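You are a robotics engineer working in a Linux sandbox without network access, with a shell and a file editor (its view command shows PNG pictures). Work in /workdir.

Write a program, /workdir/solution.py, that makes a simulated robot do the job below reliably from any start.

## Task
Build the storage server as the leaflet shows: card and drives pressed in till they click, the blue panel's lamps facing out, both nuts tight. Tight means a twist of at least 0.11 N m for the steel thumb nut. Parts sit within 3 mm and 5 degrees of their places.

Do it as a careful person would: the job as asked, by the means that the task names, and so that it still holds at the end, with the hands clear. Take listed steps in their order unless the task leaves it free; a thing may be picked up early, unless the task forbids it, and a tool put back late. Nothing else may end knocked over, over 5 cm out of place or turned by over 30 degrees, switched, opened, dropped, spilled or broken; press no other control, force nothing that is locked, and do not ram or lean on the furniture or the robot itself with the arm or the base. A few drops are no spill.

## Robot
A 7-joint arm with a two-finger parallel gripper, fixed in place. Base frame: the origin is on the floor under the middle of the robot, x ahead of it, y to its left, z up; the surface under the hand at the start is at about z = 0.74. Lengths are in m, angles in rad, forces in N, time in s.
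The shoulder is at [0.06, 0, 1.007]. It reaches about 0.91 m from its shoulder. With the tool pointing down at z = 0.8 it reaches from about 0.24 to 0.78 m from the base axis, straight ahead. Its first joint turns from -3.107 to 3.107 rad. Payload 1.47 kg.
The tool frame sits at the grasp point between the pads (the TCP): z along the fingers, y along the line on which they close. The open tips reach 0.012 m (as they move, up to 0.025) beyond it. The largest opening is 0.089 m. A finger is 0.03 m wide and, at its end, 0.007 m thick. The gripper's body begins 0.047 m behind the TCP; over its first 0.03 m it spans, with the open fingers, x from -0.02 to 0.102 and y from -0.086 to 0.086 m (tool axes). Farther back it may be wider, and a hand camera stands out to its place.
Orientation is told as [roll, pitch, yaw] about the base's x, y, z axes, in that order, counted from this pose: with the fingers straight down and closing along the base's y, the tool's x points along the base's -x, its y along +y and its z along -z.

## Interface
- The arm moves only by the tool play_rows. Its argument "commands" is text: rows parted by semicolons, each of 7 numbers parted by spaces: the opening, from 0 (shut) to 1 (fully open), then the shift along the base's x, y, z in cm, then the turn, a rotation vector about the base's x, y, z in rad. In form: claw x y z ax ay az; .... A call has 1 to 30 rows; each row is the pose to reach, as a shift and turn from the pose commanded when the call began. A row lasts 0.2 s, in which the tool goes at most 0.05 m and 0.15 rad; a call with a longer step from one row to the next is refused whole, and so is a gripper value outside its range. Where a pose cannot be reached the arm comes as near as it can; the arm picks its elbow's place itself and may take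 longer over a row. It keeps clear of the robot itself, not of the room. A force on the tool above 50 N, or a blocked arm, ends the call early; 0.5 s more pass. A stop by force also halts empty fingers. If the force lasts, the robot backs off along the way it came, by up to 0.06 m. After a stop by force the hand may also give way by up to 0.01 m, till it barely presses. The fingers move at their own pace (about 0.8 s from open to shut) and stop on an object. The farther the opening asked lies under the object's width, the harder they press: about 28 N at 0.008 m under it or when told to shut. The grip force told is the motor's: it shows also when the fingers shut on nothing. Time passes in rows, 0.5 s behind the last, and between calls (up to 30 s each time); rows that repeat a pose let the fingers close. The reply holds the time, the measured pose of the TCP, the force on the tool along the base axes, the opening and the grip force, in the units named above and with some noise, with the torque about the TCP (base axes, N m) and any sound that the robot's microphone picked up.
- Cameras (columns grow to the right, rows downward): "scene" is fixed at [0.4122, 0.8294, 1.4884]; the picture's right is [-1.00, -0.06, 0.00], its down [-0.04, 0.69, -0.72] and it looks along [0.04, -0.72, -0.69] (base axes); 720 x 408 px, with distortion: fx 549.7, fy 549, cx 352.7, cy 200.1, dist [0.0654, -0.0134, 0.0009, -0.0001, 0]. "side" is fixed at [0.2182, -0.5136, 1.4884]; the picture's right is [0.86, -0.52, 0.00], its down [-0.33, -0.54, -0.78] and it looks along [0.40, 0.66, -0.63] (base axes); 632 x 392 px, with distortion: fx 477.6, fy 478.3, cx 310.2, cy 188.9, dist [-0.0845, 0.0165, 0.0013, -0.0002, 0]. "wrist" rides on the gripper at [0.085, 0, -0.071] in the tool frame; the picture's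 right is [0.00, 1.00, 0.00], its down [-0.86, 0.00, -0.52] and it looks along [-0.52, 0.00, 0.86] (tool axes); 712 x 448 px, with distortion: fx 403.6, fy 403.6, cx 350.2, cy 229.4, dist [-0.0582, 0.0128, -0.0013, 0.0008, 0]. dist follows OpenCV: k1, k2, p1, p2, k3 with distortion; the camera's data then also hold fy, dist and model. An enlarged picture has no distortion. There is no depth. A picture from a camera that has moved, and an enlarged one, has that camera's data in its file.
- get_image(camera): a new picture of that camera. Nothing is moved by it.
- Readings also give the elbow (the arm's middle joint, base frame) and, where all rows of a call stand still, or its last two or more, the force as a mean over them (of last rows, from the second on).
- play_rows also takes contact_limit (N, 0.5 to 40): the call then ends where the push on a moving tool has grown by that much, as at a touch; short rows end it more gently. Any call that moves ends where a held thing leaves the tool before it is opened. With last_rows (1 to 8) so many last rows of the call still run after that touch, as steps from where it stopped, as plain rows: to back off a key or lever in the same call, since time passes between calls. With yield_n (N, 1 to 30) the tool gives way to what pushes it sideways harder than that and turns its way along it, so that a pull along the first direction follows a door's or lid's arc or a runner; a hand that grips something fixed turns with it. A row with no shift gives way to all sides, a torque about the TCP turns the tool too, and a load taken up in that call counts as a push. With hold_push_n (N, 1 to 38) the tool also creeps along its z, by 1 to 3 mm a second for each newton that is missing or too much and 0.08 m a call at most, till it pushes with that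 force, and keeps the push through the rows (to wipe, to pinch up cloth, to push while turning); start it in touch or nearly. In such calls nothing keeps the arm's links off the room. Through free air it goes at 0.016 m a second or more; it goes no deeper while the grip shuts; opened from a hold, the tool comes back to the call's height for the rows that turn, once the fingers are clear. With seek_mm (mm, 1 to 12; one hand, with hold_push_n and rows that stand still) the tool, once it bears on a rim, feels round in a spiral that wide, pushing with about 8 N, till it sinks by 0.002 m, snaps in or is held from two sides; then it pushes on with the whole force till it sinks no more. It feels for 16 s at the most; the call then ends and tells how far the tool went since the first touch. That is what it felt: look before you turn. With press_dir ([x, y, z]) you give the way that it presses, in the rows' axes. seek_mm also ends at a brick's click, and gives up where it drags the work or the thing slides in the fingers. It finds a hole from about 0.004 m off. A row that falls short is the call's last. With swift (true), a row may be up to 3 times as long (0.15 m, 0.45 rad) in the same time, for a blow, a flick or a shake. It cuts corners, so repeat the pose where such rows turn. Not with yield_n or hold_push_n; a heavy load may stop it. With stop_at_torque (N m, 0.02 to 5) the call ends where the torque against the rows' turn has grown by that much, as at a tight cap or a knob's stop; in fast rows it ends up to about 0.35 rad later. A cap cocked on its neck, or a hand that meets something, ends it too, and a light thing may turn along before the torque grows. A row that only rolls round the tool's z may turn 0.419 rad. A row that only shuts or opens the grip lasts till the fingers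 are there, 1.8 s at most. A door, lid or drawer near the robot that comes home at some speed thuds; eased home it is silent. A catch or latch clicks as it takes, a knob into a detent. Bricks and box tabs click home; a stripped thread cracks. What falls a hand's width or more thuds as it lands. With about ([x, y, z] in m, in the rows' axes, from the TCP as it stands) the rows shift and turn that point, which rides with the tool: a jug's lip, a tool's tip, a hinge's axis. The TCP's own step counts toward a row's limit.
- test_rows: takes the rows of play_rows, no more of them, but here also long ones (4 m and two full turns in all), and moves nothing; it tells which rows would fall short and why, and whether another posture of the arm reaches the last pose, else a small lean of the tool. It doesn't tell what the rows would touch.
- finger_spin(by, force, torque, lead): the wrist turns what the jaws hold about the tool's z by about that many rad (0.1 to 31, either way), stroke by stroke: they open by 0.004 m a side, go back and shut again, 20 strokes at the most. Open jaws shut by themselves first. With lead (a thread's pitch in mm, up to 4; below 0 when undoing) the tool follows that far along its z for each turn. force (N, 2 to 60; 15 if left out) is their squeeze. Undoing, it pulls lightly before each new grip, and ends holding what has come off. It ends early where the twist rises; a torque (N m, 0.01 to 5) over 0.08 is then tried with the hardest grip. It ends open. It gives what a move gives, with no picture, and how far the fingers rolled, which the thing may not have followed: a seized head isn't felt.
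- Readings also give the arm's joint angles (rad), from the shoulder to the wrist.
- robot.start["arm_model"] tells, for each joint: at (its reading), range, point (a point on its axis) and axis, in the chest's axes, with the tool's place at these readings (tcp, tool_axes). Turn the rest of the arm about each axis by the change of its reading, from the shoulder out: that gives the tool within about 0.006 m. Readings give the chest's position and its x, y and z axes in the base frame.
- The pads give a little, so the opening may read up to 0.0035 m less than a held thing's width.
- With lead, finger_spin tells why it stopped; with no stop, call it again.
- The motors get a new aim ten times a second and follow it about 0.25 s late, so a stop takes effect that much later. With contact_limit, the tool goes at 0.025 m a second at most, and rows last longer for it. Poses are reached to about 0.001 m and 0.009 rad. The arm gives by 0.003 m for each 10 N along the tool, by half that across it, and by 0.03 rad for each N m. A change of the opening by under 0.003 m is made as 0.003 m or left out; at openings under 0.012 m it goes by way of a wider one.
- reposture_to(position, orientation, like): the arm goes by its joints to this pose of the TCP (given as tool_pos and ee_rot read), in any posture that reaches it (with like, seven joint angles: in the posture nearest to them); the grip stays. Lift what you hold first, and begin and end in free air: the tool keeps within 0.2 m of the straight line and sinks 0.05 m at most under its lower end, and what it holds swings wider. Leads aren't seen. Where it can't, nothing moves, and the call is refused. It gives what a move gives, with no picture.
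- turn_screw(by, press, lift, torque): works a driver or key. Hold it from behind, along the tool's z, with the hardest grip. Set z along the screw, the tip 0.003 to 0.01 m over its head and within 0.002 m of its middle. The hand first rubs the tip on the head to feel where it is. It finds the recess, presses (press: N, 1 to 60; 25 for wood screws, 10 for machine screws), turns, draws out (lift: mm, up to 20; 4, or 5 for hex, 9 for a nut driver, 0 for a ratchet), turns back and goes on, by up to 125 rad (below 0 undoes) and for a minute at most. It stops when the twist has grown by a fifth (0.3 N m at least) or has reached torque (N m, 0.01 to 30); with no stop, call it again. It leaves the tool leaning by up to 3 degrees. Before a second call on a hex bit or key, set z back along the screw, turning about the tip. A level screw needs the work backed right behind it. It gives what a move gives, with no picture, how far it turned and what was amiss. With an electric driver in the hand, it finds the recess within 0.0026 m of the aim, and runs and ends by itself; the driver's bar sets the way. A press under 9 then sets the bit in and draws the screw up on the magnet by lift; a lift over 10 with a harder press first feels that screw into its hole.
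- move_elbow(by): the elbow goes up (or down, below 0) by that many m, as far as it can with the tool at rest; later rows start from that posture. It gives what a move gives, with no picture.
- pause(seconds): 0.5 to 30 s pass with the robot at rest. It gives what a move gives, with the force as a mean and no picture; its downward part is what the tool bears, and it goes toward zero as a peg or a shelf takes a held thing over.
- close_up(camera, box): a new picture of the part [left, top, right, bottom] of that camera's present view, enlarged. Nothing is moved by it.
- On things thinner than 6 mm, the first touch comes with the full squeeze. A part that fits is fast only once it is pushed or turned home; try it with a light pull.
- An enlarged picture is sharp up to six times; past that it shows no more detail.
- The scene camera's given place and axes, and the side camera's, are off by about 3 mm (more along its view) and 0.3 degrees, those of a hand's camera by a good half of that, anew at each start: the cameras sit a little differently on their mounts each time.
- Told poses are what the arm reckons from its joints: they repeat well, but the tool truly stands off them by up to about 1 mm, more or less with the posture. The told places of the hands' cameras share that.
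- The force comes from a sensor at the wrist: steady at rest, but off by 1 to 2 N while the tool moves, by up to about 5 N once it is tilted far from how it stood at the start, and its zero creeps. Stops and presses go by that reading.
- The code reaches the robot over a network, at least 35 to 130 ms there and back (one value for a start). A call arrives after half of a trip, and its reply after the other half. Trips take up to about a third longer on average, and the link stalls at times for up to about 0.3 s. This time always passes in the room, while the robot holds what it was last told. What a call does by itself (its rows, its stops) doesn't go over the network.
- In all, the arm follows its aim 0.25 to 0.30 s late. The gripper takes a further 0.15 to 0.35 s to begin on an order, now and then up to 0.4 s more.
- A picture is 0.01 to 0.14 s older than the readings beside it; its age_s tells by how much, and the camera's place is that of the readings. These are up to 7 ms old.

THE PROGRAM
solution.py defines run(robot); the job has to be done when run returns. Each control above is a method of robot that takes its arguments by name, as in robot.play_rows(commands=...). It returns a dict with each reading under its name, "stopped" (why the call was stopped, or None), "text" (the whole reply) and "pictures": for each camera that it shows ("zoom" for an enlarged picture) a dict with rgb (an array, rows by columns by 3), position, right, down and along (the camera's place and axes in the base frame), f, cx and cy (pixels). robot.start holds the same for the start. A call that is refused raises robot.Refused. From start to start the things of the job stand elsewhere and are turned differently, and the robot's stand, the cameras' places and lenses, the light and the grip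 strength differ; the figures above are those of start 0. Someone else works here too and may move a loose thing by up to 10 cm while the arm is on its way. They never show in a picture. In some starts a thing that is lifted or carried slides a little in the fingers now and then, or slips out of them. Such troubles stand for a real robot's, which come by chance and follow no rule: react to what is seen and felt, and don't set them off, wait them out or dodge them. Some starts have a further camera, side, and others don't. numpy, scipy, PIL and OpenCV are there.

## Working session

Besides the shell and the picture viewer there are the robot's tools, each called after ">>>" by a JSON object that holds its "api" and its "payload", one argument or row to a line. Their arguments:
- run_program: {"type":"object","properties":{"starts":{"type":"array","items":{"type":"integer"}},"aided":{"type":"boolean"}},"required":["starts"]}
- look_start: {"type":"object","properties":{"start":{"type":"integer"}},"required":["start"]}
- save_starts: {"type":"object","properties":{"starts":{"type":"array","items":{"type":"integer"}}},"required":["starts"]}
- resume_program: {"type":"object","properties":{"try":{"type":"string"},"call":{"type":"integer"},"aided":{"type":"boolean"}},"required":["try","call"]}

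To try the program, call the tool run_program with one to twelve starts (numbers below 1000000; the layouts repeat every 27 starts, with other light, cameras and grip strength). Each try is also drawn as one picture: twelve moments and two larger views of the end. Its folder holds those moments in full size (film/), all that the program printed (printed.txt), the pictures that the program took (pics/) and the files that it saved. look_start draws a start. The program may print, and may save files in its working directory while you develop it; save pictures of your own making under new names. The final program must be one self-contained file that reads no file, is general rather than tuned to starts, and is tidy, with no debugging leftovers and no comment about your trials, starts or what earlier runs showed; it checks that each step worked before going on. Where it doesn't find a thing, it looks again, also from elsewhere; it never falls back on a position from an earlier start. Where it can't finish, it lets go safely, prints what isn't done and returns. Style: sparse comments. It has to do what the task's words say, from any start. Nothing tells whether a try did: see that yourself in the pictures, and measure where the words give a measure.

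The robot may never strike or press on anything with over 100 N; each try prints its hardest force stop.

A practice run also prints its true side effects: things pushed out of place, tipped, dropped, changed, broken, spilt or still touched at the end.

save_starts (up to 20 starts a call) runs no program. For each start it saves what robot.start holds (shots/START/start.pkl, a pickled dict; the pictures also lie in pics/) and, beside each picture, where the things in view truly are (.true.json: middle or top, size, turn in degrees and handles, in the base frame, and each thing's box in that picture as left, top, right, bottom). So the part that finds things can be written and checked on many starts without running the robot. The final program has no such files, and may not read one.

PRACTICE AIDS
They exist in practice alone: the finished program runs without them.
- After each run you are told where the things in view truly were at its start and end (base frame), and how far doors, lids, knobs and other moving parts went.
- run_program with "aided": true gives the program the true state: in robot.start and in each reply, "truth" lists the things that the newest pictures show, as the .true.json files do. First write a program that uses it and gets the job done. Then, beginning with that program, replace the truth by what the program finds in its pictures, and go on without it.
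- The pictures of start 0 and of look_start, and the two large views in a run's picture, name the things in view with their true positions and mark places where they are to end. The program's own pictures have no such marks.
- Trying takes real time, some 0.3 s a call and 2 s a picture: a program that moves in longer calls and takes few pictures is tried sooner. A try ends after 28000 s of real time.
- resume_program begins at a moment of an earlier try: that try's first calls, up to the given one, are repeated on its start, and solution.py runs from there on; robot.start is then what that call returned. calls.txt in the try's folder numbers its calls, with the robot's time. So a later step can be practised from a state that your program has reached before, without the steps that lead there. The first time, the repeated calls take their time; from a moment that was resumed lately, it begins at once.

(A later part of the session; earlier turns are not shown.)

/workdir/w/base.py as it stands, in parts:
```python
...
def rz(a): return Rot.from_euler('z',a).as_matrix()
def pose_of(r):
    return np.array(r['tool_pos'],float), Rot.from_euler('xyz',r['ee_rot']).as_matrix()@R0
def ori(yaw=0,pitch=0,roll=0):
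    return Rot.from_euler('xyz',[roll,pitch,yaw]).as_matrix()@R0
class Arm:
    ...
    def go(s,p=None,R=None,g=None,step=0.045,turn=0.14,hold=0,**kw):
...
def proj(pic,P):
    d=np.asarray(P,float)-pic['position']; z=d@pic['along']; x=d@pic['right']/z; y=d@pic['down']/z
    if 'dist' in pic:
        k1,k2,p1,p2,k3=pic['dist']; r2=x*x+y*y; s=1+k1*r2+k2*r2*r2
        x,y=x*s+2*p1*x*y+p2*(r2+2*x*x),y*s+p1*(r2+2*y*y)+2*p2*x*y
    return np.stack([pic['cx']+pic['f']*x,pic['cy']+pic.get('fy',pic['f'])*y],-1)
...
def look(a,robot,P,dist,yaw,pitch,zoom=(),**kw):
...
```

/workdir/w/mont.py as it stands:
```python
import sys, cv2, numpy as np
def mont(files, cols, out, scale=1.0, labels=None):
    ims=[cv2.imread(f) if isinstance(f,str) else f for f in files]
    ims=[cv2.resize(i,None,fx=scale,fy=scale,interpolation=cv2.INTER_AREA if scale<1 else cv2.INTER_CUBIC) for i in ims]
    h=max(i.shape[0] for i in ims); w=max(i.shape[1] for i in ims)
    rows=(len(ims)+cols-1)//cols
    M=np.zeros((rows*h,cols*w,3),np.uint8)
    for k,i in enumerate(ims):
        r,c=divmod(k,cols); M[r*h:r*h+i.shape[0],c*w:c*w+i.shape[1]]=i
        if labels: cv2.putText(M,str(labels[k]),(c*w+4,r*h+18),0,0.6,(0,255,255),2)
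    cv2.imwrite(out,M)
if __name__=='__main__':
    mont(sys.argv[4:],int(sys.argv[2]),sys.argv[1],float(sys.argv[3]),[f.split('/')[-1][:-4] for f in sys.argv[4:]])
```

View /workdir/w/m1.png

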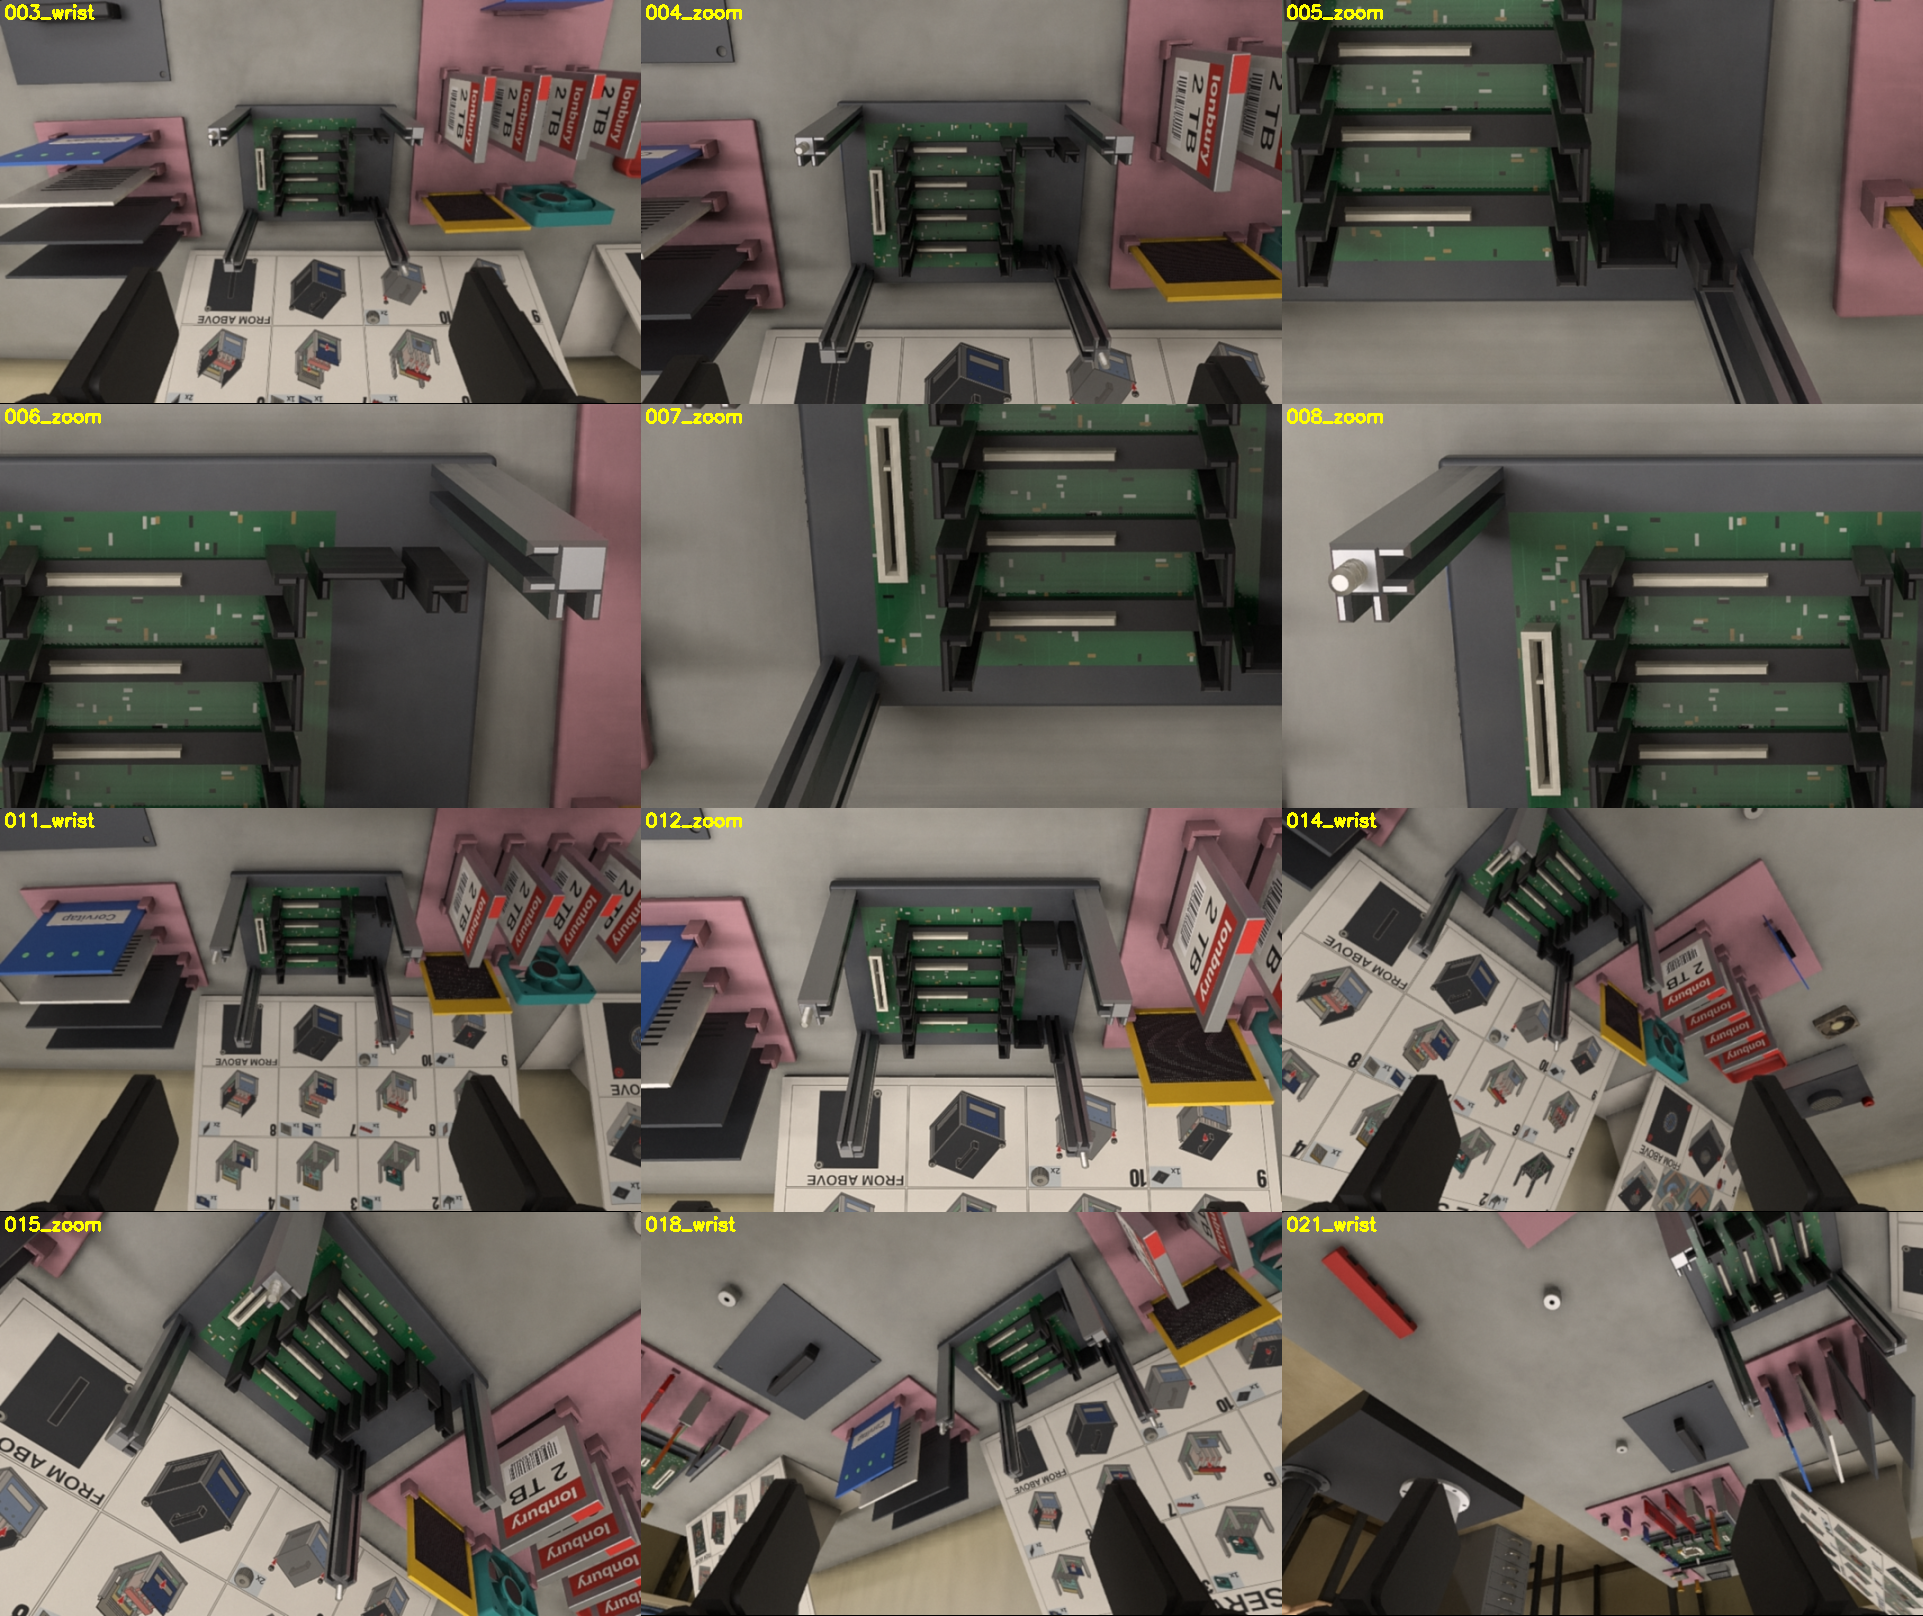

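```bash
cd /workdir; sed -n 1,200p /dev/null; python3 - <<'E'
import pickle,numpy as np
for i in range(0,27,3):
    s=pickle.load(open(f'shots/{i}/start.pkl','rb')); m=s['arm_model']
    P=np.array(m['point']);A=np.array(m['axis'])
    print(i,np.round([np.linalg.norm(P[3]-P[0]),np.linalg.norm(P[5]-P[3]),np.linalg.norm(P[6]-P[5]),np.linalg.norm(np.array(m['tcp'])-P[6])],4),P[0],m['range'][1],
      {k:(v['rgb'].shape[:2],v['f'],v['cx'],v['cy']) for k,v in s['pictures'].items() if k=='wrist'})
    w=s['pictures']['wrist']
    from scipy.spatial.transform import Rotation as Rot
    R=np.array(m['tool_axes']).T
    print('    cam',np.round(R.T@(w['position']-np.array(s['tool_pos'])),4),np.round(R.T@w['along'],4),np.round(R.T@w['right'],4),w['dist'])
import sys; sys.path.insert(0,'w')
from mont import mont
mont([f'shots/{i}/pics/000_scene.png' for i in range(9,18)],3,'w/m1.png',0.85,list(range(9,18)))
mont([f'shots/{i}/pics/000_scene.png' for i in range(18,27)],3,'w/m2.png',0.85,list(range(18,27)))
E
```

```text
0 [0.2977 0.3512 0.1233 0.1498] [0.06 0.   0.  ] [-2.02458, 2.05949] {'wrist': ((448, 712), 403.6, 350.2, 229.4)}
    cam [ 0.0848 -0.0002 -0.0707] [-0.516   0.0015  0.8566] [ 1.3e-03  1.0e+00 -9.0e-04] [-0.0582  0.0128 -0.0013  0.0008  0.    ]
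3 [0.2976 0.3511 0.1233 0.1498] [0.06 0.   0.  ] [-2.02458, 2.05949] {'wrist': ((448, 712), 403.6, 350.2, 229.4)}
    cam [ 0.085  -0.0001 -0.0707] [-0.5181  0.0012  0.8553] [ 7.0e-04  1.0e+00 -1.1e-03] [-0.0582  0.0128 -0.0013  0.0008  0.    ]
6 [0.2976 0.3512 0.1233 0.1498] [0.06 0.   0.  ] [-2.02458, 2.05949] {'wrist': ((448, 712), 403.6, 350.2, 229.4)}
    cam [ 0.0846 -0.0004 -0.0704] [-5.170e-01  5.000e-04  8.561e-01] [ 6.e-04  1.e+00 -2.e-04] [-0.0582  0.0128 -0.0013  0.0008  0.    ]
9 [0.2976 0.3512 0.1232 0.1498] [0.06 0.   0.  ] [-2.02458, 2.05949] {'wrist': ((448, 712), 403.6, 350.2, 229.4)}
    cam [ 0.0847  0.0002 -0.0702] [-0.5178  0.0011  0.8555] [ 6.e-04  1.e+00 -1.e-03] [-0.0582  0.0128 -0.0013  0.0008  0.    ]
12 [0.2976 0.3512 0.1232 0.1498] [0.06 0.   0.  ] [-2.02458, 2.05949] {'wrist': ((448, 712), 403.6, 350.2, 229.4)}
    cam [ 0.0852  0.0003 -0.0703] [-5.161e-01  3.000e-04  8.565e-01] [1.5e-03 1.0e+00 5.0e-04] [-0.0582  0.0128 -0.0013  0.0008  0.    ]
15 [0.2976 0.3512 0.1232 0.1498] [0.06 0.   0.  ] [-2.02458, 2.05949] {'wrist': ((448, 712), 403.6, 350.2, 229.4)}
    cam [ 0.0854 -0.     -0.0704] [-0.5175  0.001   0.8557] [ 1.7e-03  1.0e+00 -2.0e-04] [-0.0582  0.0128 -0.0013  0.0008  0.    ]
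18 [0.2977 0.3511 0.1232 0.1498] [0.06 0.   0.  ] [-2.02458, 2.05949] {'wrist': ((448, 712), 403.6, 350.2, 229.4)}
    cam [ 0.0849  0.0003 -0.0708] [-5.151e-01  4.000e-04  8.571e-01] [ 2.e-04  1.e+00 -4.e-04] [-0.0582  0.0128 -0.0013  0.0008  0.    ]
21 [0.2976 0.3513 0.1231 0.1498] [0.06 0.   0.  ] [-2.02458, 2.05949] {'wrist': ((448, 712), 403.6, 350.2, 229.4)}
    cam [ 0.0853 -0.0003 -0.0697] [-5.180e-01 -6.000e-04  8.553e-01] [-3.e-04  1.e+00  5.e-04] [-0.0582  0.0128 -0.0013  0.0008  0.    ]
24 [0.2977 0.3512 0.1232 0.1498] [0.06 0.   0.  ] [-2.02458, 2.05949] {'wrist': ((448, 712), 403.6, 350.2, 229.4)}
    cam [ 0.085   0.0001 -0.0703] [-0.5171  0.0019  0.8559] [ 8.0e-04  1.0e+00 -1.8e-03] [-0.0582  0.0128 -0.0013  0.0008  0.    ]
```

View /workdir/w/m1.png

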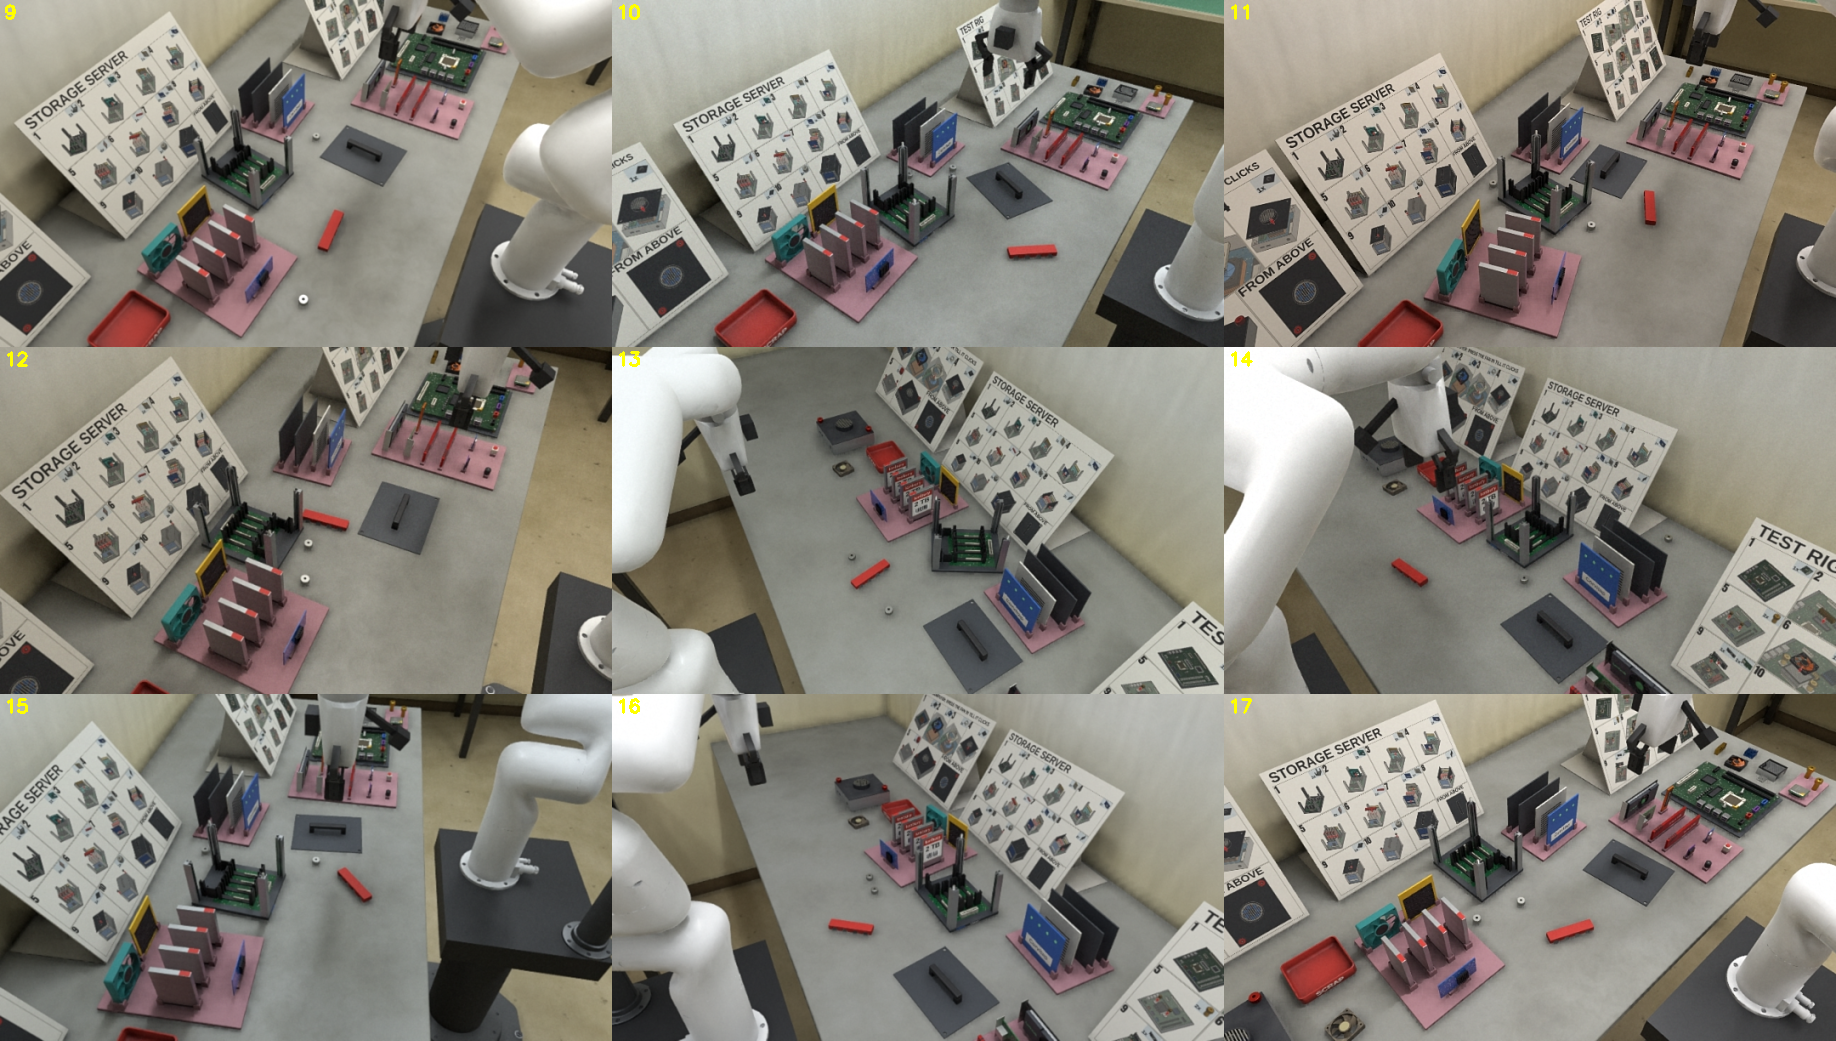

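View /workdir/w/m2.png

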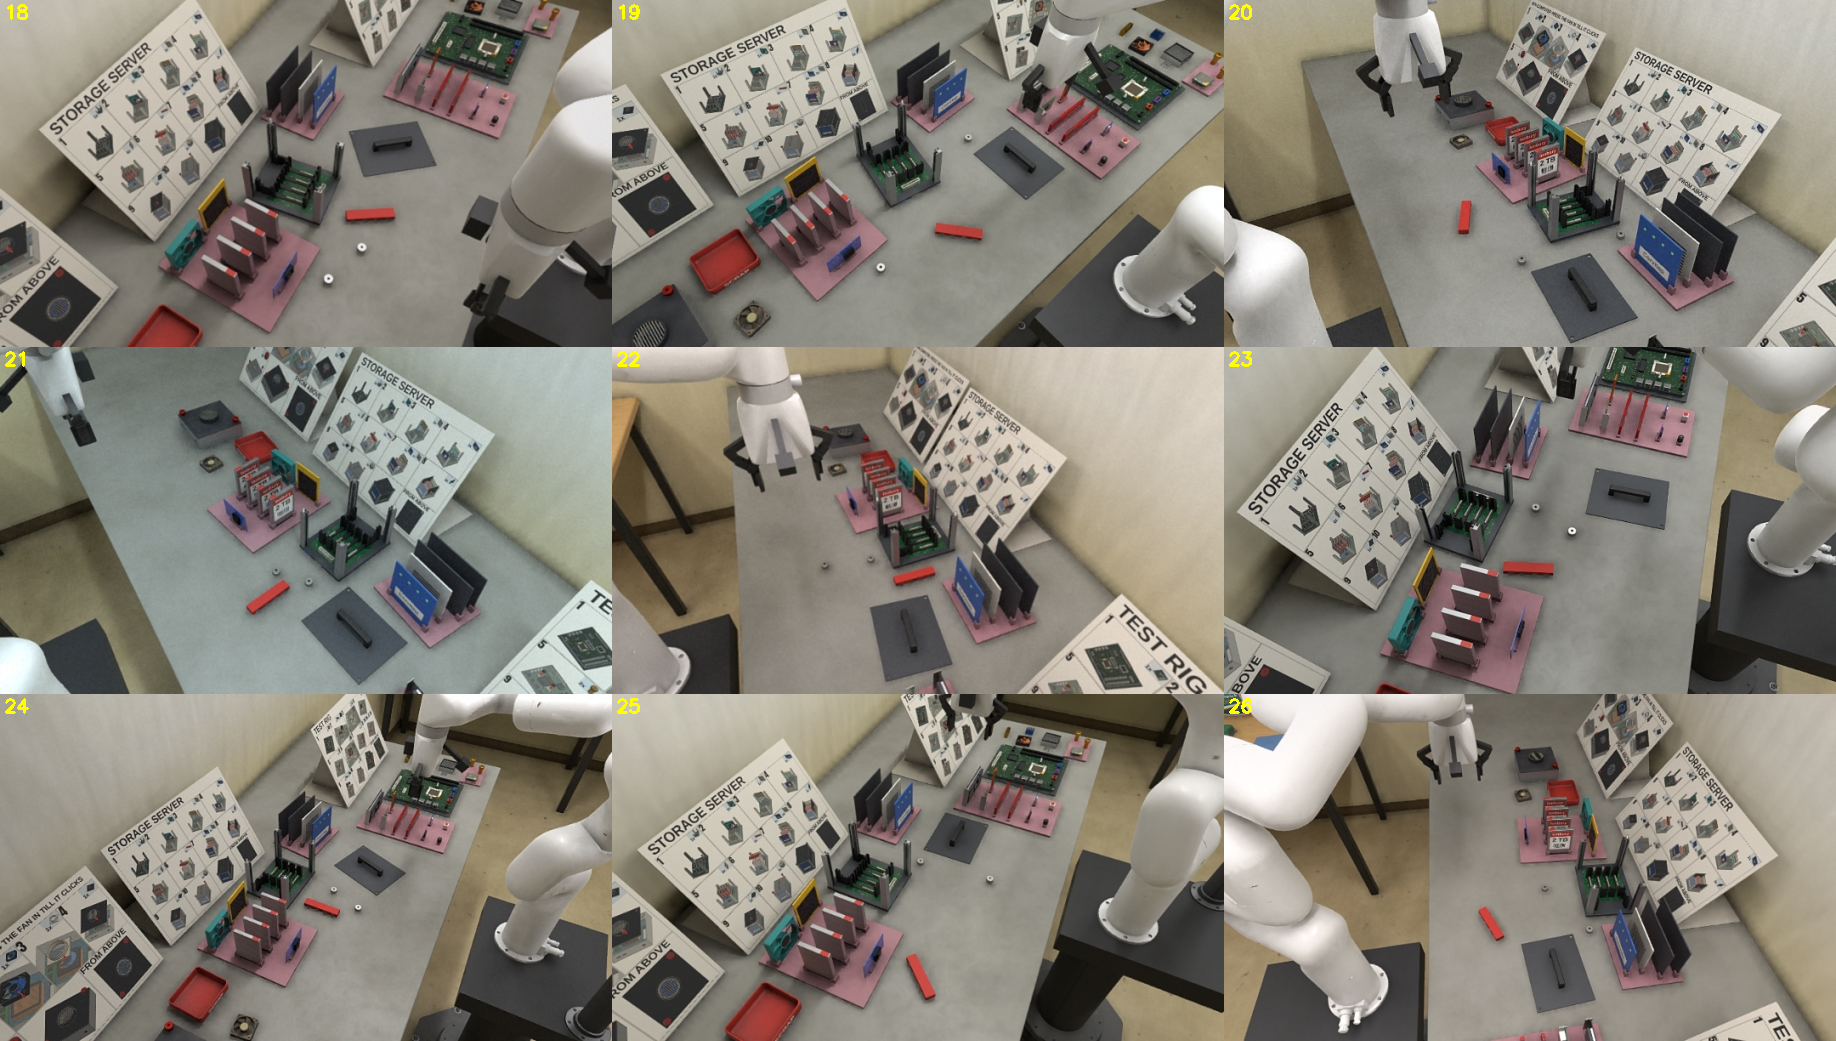

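```bash
cd /workdir; python3 - <<'E'
import sys,cv2; sys.path.insert(0,'w')
from mont import mont
mont([cv2.imread('shots/12/pics/000_scene.png')[100:408,100:500],cv2.imread('shots/18/pics/000_scene.png')[100:408,100:500],cv2.imread('shots/14/pics/000_scene.png')[100:408,200:600],cv2.imread('shots/6/pics/000_scene.png')[100:408,100:500]],2,'w/m1.png',2.2)
E
```

```text
(no output)
```

View /workdir/w/m1.png

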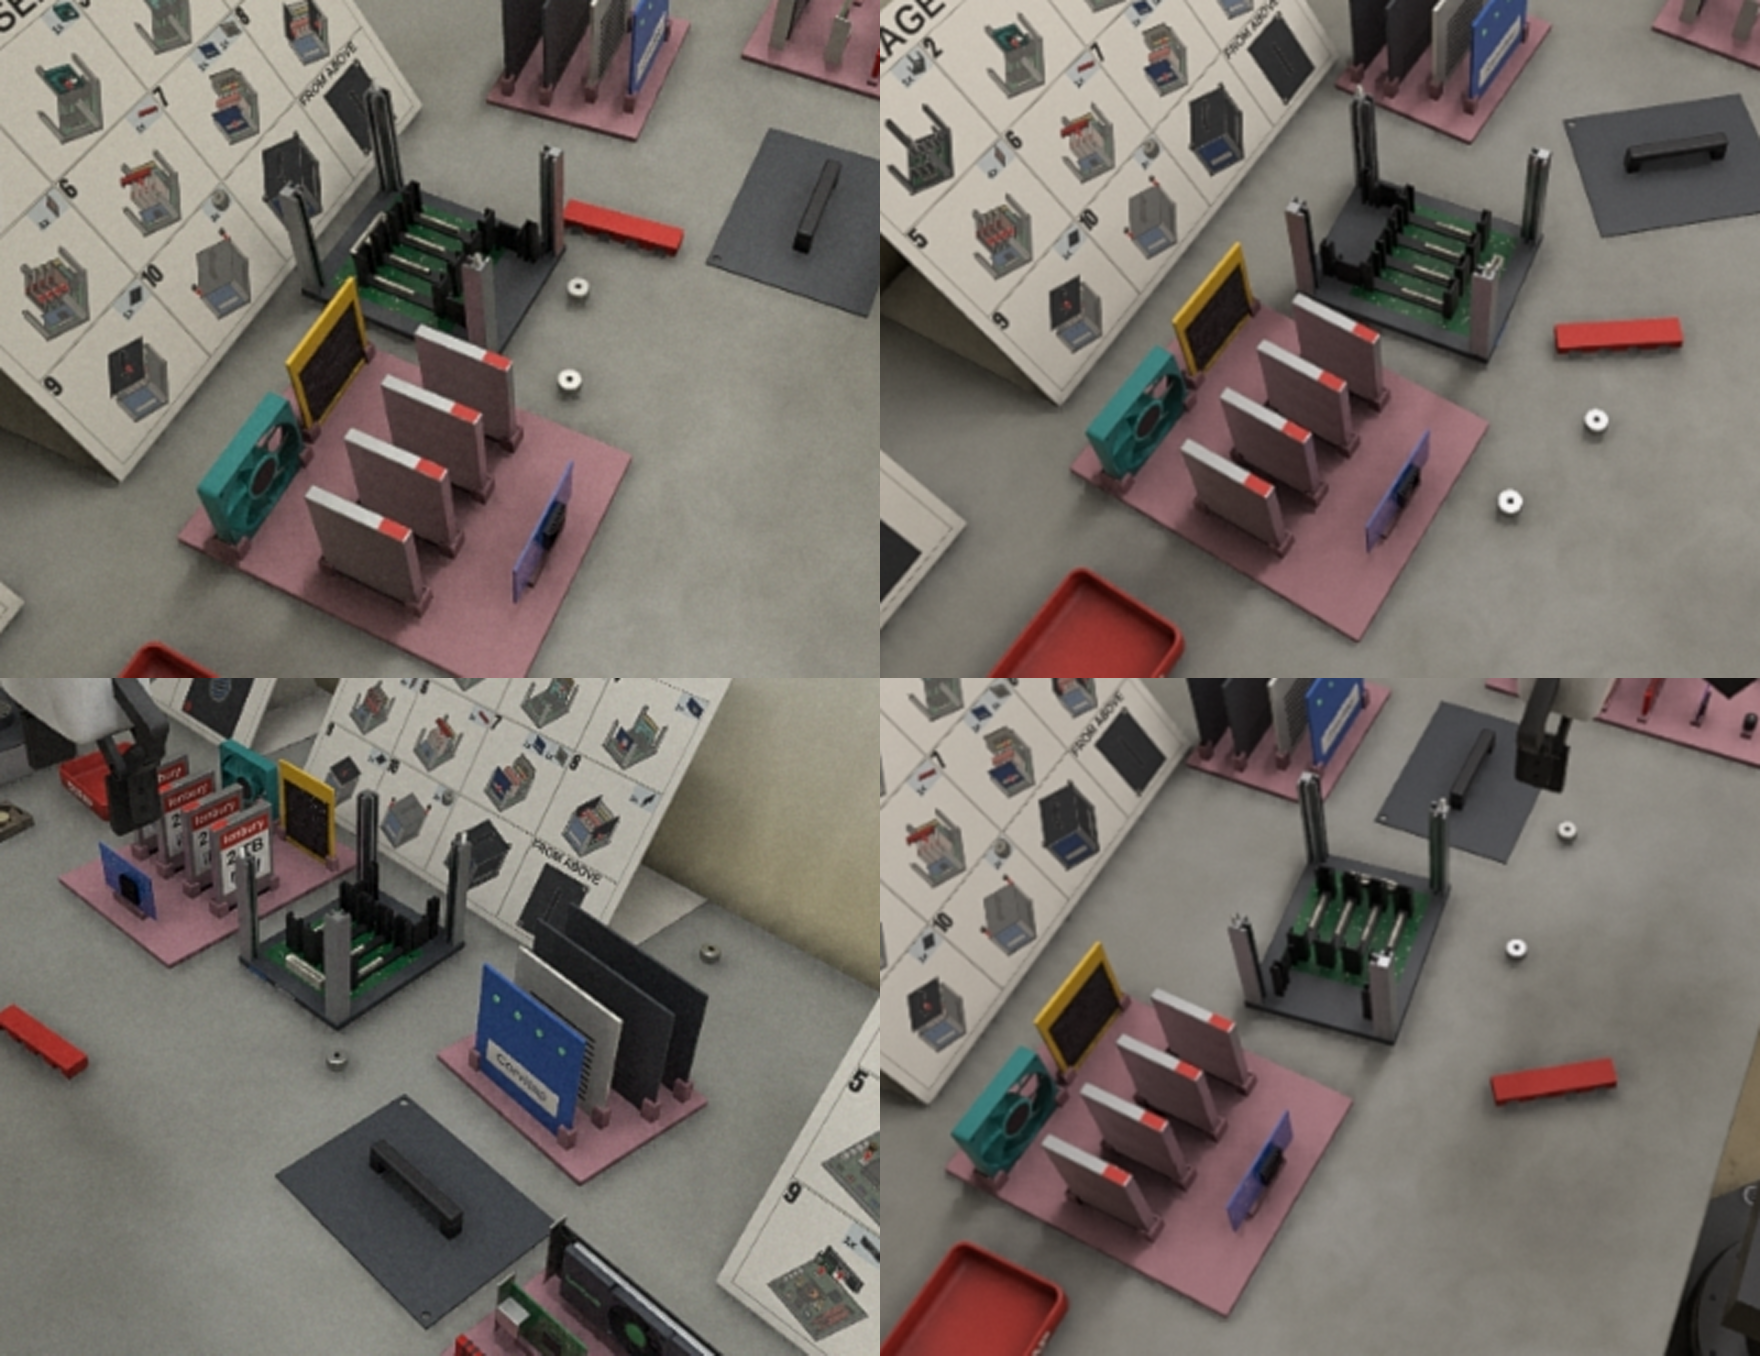

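```bash
cd /workdir; cat w/base.py > solution.py; cat >> solution.py <<'E'
def err(a,r):
    p,R=pose_of(r); return np.round((p-a.p)*1000,1),np.round(Rot.from_matrix(R@a.R.T).as_rotvec()*1000,0)
def run(robot):
    a=Arm(robot)
    F=np.array([0.551,0.048,0.77])
    r=a.go([0.55,0.048,1.0],ori(0,0)); print(err(a,r))
    for c in ['1 30 0 0 0 0 0','1 0 0 0 0 0 2.0','1 0 0 0 0 0 -2.0', '1 25 0 -15 0 0 0']:
        print(robot.test_rows(commands=c))
    fr=rz(np.radians(6))
    Z=[(F+fr@[x,y,0],3.2) for x in (-0.032,0.032) for y in (-0.04,0.04)]
    T=[(F+fr@[x,y,0.09],6) for x in (-0.06,0.06) for y in (-0.08,0.08)]
    for yaw,pitch,d,z in [(0,0.54,0.3,Z+T),(0,0,0.3,Z+T),(0.8,0.0,0.3,[]),(1.57,0,0.3,Z+T),(0,0,0.3,[]),(-1.57,0,0.3,Z+T),(-2.6,0,0.3,Z+T)]:
        look(a,robot,F,d,yaw,pitch,z); print(err(a,a.last),a.last['stopped'], a.last['text'][:100].replace('\n','|'))
E
```

```text
(no output)
```

>>> {"api": "run_program", "payload": {
  "starts": [6]
}}

```text
start 6: the program ran to its end; ended at 22 s after 59 calls; force stops 0; side effects: none; picture: runs/007_start6/film.png
truly, at the start (base frame, m): server frame middle [0.551, 0.048, 0.807], turned 6.0 degrees; server fan middle [0.71, 0.311, 0.788], turned -94.0 degrees; dust screen middle [0.704, 0.217, 0.796], turned -94.0 degrees; drive comb middle [0.343, 0.107, 0.748], turned 33.0 degrees; front panel middle [0.662, -0.165, 0.803], turned -90.0 degrees; vented panel middle [0.699, -0.165, 0.803], turned -90.0 degrees; side panel middle [0.736, -0.165, 0.803], turned -90.0 degrees; side panel middle [0.773, -0.165, 0.803], turned -90.0 degrees; server lid middle [0.526, -0.174, 0.754], turned 0.0 degrees; hard drive middle [0.611, 0.336, 0.798], turned -94.0 degrees; hard drive middle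 [0.608, 0.292, 0.798], turned -94.0 degrees; hard drive middle [0.606, 0.248, 0.798], turned -94.0 degrees; hard drive middle [0.603, 0.204, 0.798], turned -94.0 degrees; controller card middle [0.513, 0.276, 0.777], turned -94.0 degrees; steel thumb nut middle [0.415, 0.0, 0.747], turned -131.0 degrees; steel thumb nut middle [0.418, -0.141, 0.747], turned 0.0 degrees
truly, at the end (base frame, m): server frame middle [0.551, 0.048, 0.807], turned 6.0 degrees; server fan middle [0.71, 0.311, 0.788], turned -94.0 degrees; dust screen middle [0.704, 0.217, 0.796], turned -94.0 degrees; drive comb middle [0.343, 0.107, 0.748], turned 33.0 degrees; front panel middle [0.662, -0.165, 0.803], turned -90.0 degrees; vented panel middle [0.699, -0.165, 0.803], turned -90.0 degrees; side panel middle [0.736, -0.165, 0.803], turned -90.0 degrees; side panel middle [0.773, -0.165, 0.803], turned -90.0 degrees; server lid middle [0.526, -0.174, 0.754], turned 0.0 degrees; hard drive middle [0.611, 0.336, 0.798], turned -94.0 degrees; hard drive middle [0.608, 0.292, 0.798], turned -94.0 degrees; hard drive middle [0.606, 0.248, 0.798], turned -94.0 degrees; hard drive middle [0.603, 0.204, 0.798], turned -94.0 degrees; controller card middle [0.513, 0.276, 0.777], turned -94.0 degrees; steel thumb nut middle [0.415, 0.0, 0.747], turned -131.0 degrees; steel thumb nut middle [0.418, -0.141, 0.747], turned 0.0 degrees
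ure reaches the last pose from here; it does with the tool turned by [0.367, -0.367, 0.0] rad about the base axes)', 'would fall short': 'row 1 (row 1: joint 1 at its end (1 is at the shoulder); short by 0.028 m and 0.0 rad; no clear posture reaches the last pose from here; it does with the tool turned by [0.367, -0.367, 0.0] rad about the base axes)', 'pictures': {}}
look [0.587 0.048 0.965] [0.5873, 0.0473, 0.9651] [0.002, 0.541, -0.004] [2.759, -0.984, -2.082, 0.89, -0.593, 2.101, -2.71] [5.934, -0.349]
(array([ 0.4, -0.7, -0.3]), array([ 2.,  1., -5.])) None clock: 3.5|tool_pos: [0.5873, 0.0473, 0.9651]|ee_rot: [0.002, 0.541, -0.004]|force: [-0.3, -0.2, 0.0
look [0.481 0.048 0.956] [0.4808, 0.0476, 0.9558] [-0.003, 0.0, -0.003] [1.588, -0.637, -1.264, 2.185, -0.642, 1.25, -2.512] [5.934, -0.873]
(array([-0.5, -0.4, -0.2]), array([-3.,  0., -3.])) None clock: 6.1|tool_pos: [0.4808, 0.0476, 0.9558]|ee_rot: [-0.003, 0.0, -0.003]|force: [0.0, -0.1, -0.1]
look [ 0.502 -0.002  0.956] [0.503, -0.0026, 0.9561] [0.0, -0.004, 0.797] [1.894, -1.443, -1.121, 2.042, -1.237, 1.901, -3.06] [6.283, 0.0]
(array([ 0.6, -0.6,  0.1]), array([ 3., -3., -3.])) None clock: 9.1|tool_pos: [0.503, -0.0026, 0.9561]|ee_rot: [0.0, -0.004, 0.797]|force: [0.0, -0.2, 0.0]|m
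look [ 0.551 -0.022  0.956] [0.5063, -0.0042, 0.9562] [0.002, -0.002, 0.862] [2.124, -1.792, -0.888, 2.009, -1.487, 2.278, -3.061] [6.109, 0.0]
(array([-44.6,  17.5,   0.2]), array([   3.,    1., -708.])) None clock: 10.1|tool_pos: [0.5063, -0.0042, 0.9562]|ee_rot: [0.002, -0.002, 0.862]|force: [-0.1, -0.1, 0
look [0.481 0.048 0.956] [0.4367, 0.0653, 0.9557] [-0.002, -0.002, -0.707] [2.04, -1.648, -0.979, 2.225, -1.248, 2.082, -1.25] [5.061, -1.92]
(array([-44.6,  17.3,  -0.3]), array([  -3.,   -1., -707.])) None clock: 14.4|tool_pos: [0.4367, 0.0653, 0.9557]|ee_rot: [-0.002, -0.002, -0.707]|force: [0.2, -0.3, 0
look [0.551 0.118 0.956] [0.5063, 0.1354, 0.9562] [0.006, 0.002, -2.281] [2.239, -1.4, -1.162, 1.962, -1.25, 1.871, 0.281] [4.363, -3.316]
(array([-44.6,  17.7,   0.2]), array([  -0.,   -6., -711.])) None clock: 17.7|tool_pos: [0.5063, 0.1354, 0.9562]|ee_rot: [0.006, 0.002, -2.281]|force: [0.0, -0.3, 0.0
look [0.611 0.084 0.956] [0.566, 0.1015, 0.9555] [0.003, -0.004, 2.974] [2.246, -1.29, -1.278, 1.768, -1.229, 1.796, 1.119] [2.443, -4.189]
(array([-44.7,  17.6,  -0.5]), array([  -4.,    3., -709.])) None clock: 21.2|tool_pos: [0.566, 0.1015, 0.9555]|ee_rot: [0.003, -0.004, 2.974]|force: [0.0, -0.1, 0.0]
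```

```bash
cd /workdir; head -5 runs/007_start6/printed.txt | cut -c1-900; ls runs/007_start6/pics/*.png | tr '\n' ' ' | sed 's/runs.007_start6.pics.//g'; python3 w/mont.py w/m1.png 3 0.9 $(ls runs/007_start6/pics/*.png | grep -v 000_ | head -9)
```

```text
(array([-0.3, -0.3,  0.1]), array([-0.,  5.,  2.]))
{'stopped': None, 'text': 'would fall short: row 1 (row 1: joint 1 at its end (1 is at the shoulder); short by 0.113 m and 0.0 rad; no clear posture reaches the last pose from here)', 'would fall short': 'row 1 (row 1: joint 1 at its end (1 is at the shoulder); short by 0.113 m and 0.0 rad; no clear posture reaches the last pose from here)', 'pictures': {}}
{'stopped': None, 'text': 'would fall short: row 1 (row 1: joint 7 at its end (1 is at the shoulder); short by 0.0 m and 1.117 rad; another posture of the arm reaches the last pose)', 'would fall short': 'row 1 (row 1: joint 7 at its end (1 is at the shoulder); short by 0.0 m and 1.117 rad; another posture of the arm reaches the last pose)', 'pictures': {}}
{'stopped': None, 'text': 'every row is in reach', 'every row is in reach': '', 'pictures': {}}
{'stopped': None, 'text': 'would fall short: row 1 (row 1: joint 1 at its end (1 is at the shoulder); short by 0.028 m and 0.0 rad; no clear posture reaches the last pose from here; it does with the tool turned by [0.367, -0.367, 0.0] rad about the base axes)', 'would fall short': 'row 1 (row 1: joint 1 at its end (1 is at the shoulder); short by 0.028 m and 0.0 rad; no clear posture reaches the last pose from here; it does with the tool turned by [0.367, -0.367, 0.0] rad about the base axes)', 'pictures': {}}
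000_scene.png 000_side.png 000_wrist.png 007_wrist.png 008_zoom.png 009_zoom.png 010_zoom.png 011_zoom.png 012_zoom.png 013_zoom.png 014_zoom.png 015_zoom.png 018_wrist.png 019_zoom.png 020_zoom.png 021_zoom.png 022_zoom.png 023_zoom.png 024_zoom.png 025_zoom.png 026_zoom.png 028_wrist.png 030_wrist.png 031_zoom.png 032_zoom.png 033_zoom.png 034_zoom.png 035_zoom.png 036_zoom.png 037_zoom.png 038_zoom.png 041_wrist.png 044_wrist.png 045_zoom.png 046_zoom.png 047_zoom.png 048_zoom.png 049_zoom.png 050_zoom.png 051_zoom.png 052_zoom.png 054_wrist.png 055_zoom.png 056_zoom.png 057_zoom.png 058_zoom.png 059_zoom.png 060_zoom.png 061_zoom.png 062_zoom.png 
```

View /workdir/w/m1.png

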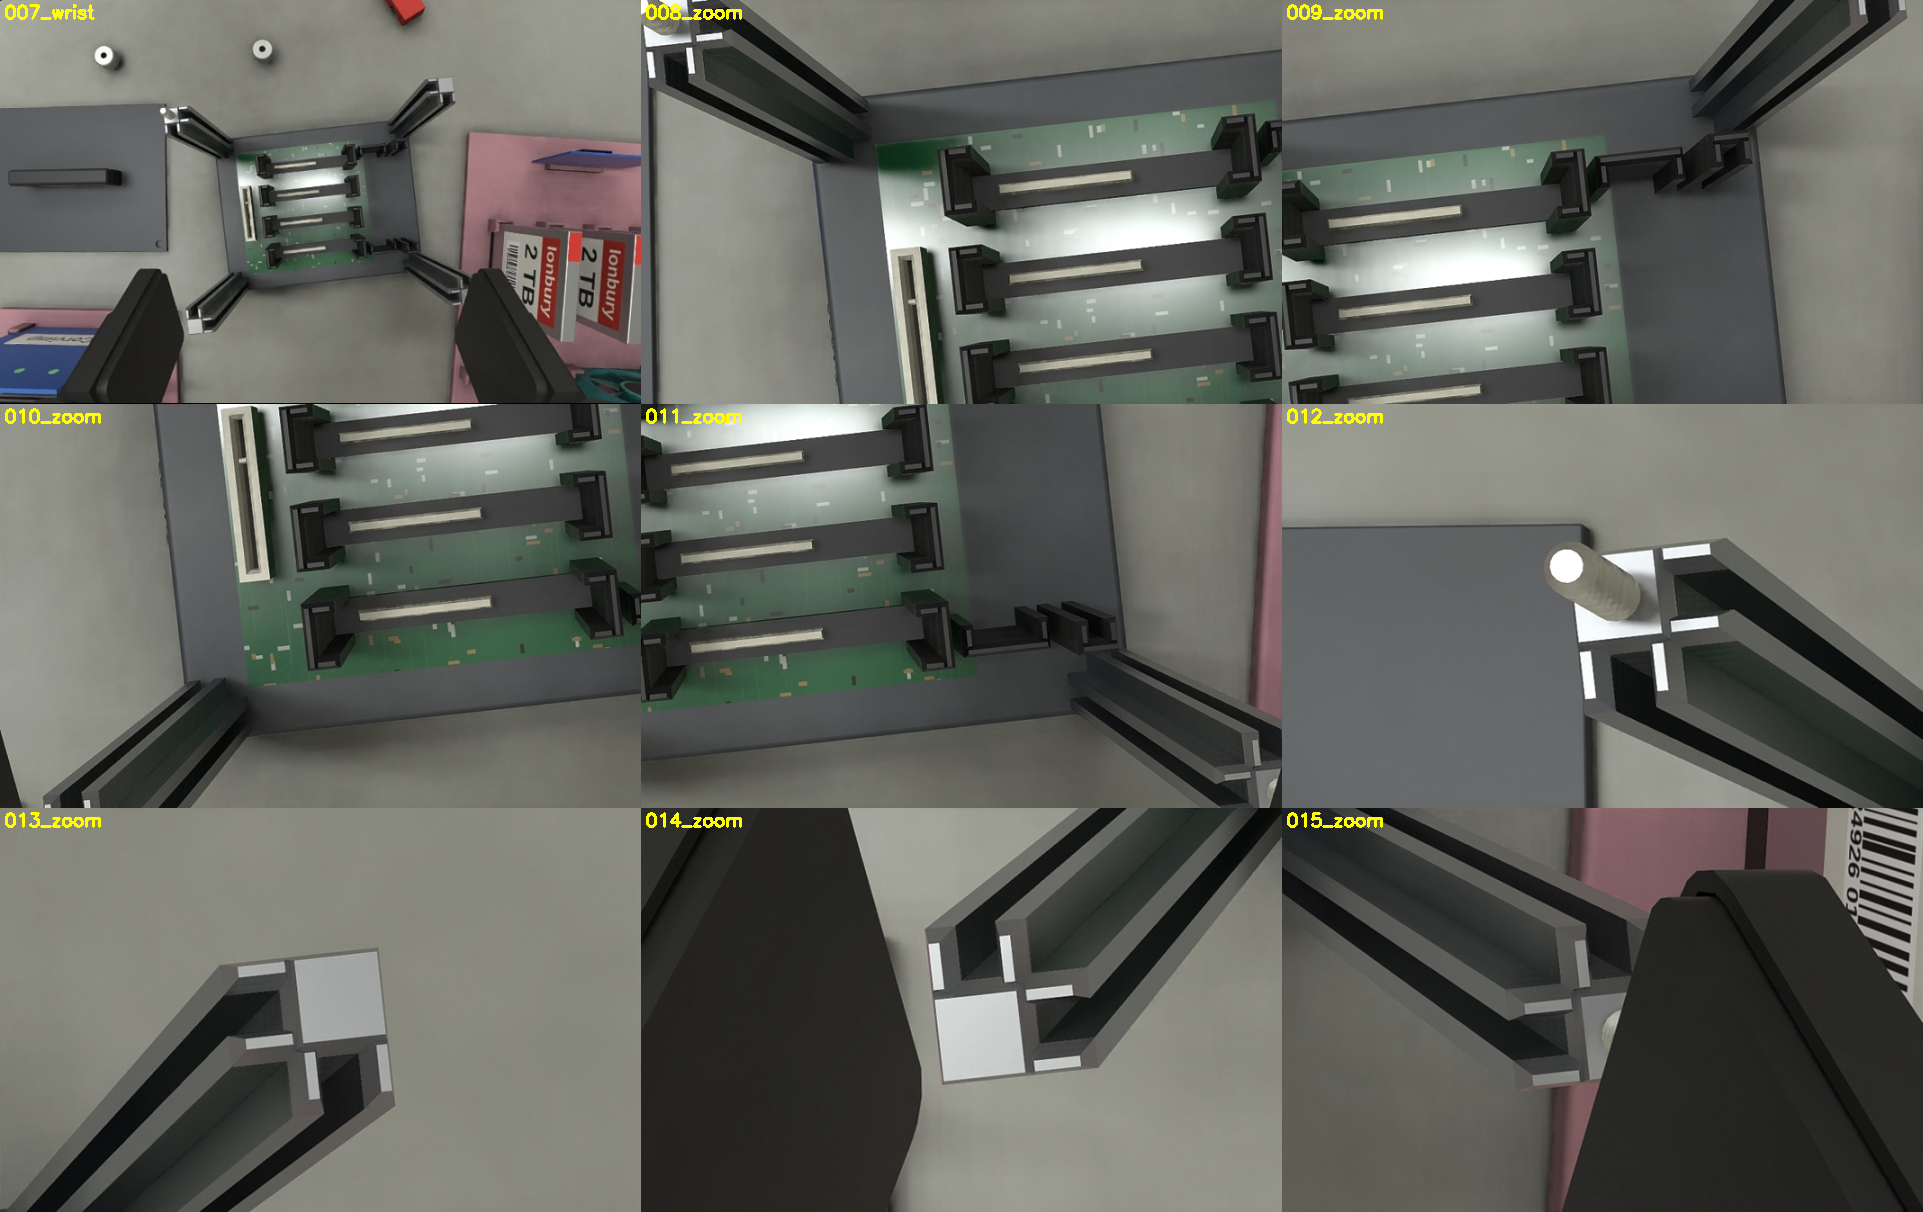

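```bash
cd /workdir; cat > w/vt.py <<'E'
import sys,glob,json,numpy as np,cv2
sys.path.insert(0,'/workdir/w')
from base import *
from mont import mont
def load(f):
    d=json.load(open(f[:-4]+'.json'))
    for k in ('position','right','down','along'): d[k]=np.array(d[k])
    d['rgb']=cv2.imread(f)[:,:,::-1].copy(); d['name']=f.split('/')[-1][:-4]
    return d
def pics(run,kinds=('wrist','zoom')):
    return {int(f.split('/')[-1].split('_')[0]):load(f) for f in sorted(glob.glob(f'/workdir/runs/{run}*/pics/*.png')) if f[:-4].split('_')[-1] in kinds}
def ortho(pic,o,ex,ey,xr,yr,res,grid=5,gain=1.0,lab=True):
    xs=np.arange(xr[0],xr[1],res); ys=np.arange(yr[1],yr[0],-res)
    X,Y=np.meshgrid(xs,ys); P=np.array(o)+X[...,None]*np.array(ex)/1000+Y[...,None]*np.array(ey)/1000
    uv=proj(pic,P).astype(np.float32)
    im=cv2.remap(pic['rgb'][:,:,::-1],uv[...,0],uv[...,1],cv2.INTER_CUBIC)
    if gain!=1: im=(255*(im/255.)**(1/gain)).astype(np.uint8)
    if grid:
        o2=im.copy()
        for x in np.arange(np.ceil(xr[0]/grid)*grid,xr[1],grid):
            c=int(round((x-xr[0])/res)); cv2.line(o2,(c,0),(c,im.shape[0]),(0,255,255),1)
            if lab: cv2.putText(im,'%g'%x,(c+1,im.shape[0]-3),0,0.35,(0,0,255),1); cv2.putText(o2,'%g'%x,(c+1,im.shape[0]-3),0,0.35,(0,0,255),1)
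        for y in np.arange(np.ceil(yr[0]/grid)*grid,yr[1],grid):
            c=int(round((yr[1]-y)/res)); cv2.line(o2,(0,c),(im.shape[1],c),(0,255,255),1)
            if lab: cv2.putText(im,'%g'%y,(1,c-2),0,0.35,(0,0,255),1); cv2.putText(o2,'%g'%y,(1,c-2),0,0.35,(0,0,255),1)
        im=cv2.addWeighted(im,0.75,o2,0.25,0)
    return im
def ray(pic,uv):
    uv=np.asarray(uv,float); x=(uv[...,0]-pic['cx'])/pic['f']; y=(uv[...,1]-pic['cy'])/pic.get('fy',pic['f'])
    if 'dist' in pic:
        k1,k2,p1,p2,k3=pic['dist']; x0,y0=x.copy(),y.copy()
        for _ in range(8):
            r2=x*x+y*y; s=1+k1*r2+k2*r2*r2
            x,y=(x0-2*p1*x*y-p2*(r2+2*x*x))/s,(y0-p1*(r2+2*y*y)-2*p2*x*y)/s
    d=x[...,None]*pic['right']+y[...,None]*pic['down']+pic['along']
    return d/np.linalg.norm(d,axis=-1,keepdims=True)
E
python3 w/mont.py w/m1.png 4 0.68 $(ls runs/007_start6/pics/*.png | grep -v 000_ | tail -n +10 | head -20); python3 w/mont.py w/m2.png 4 0.68 $(ls runs/007_start6/pics/*.png | grep -v 000_ | tail -n +30 | head -20)
```

```text
(no output)
```

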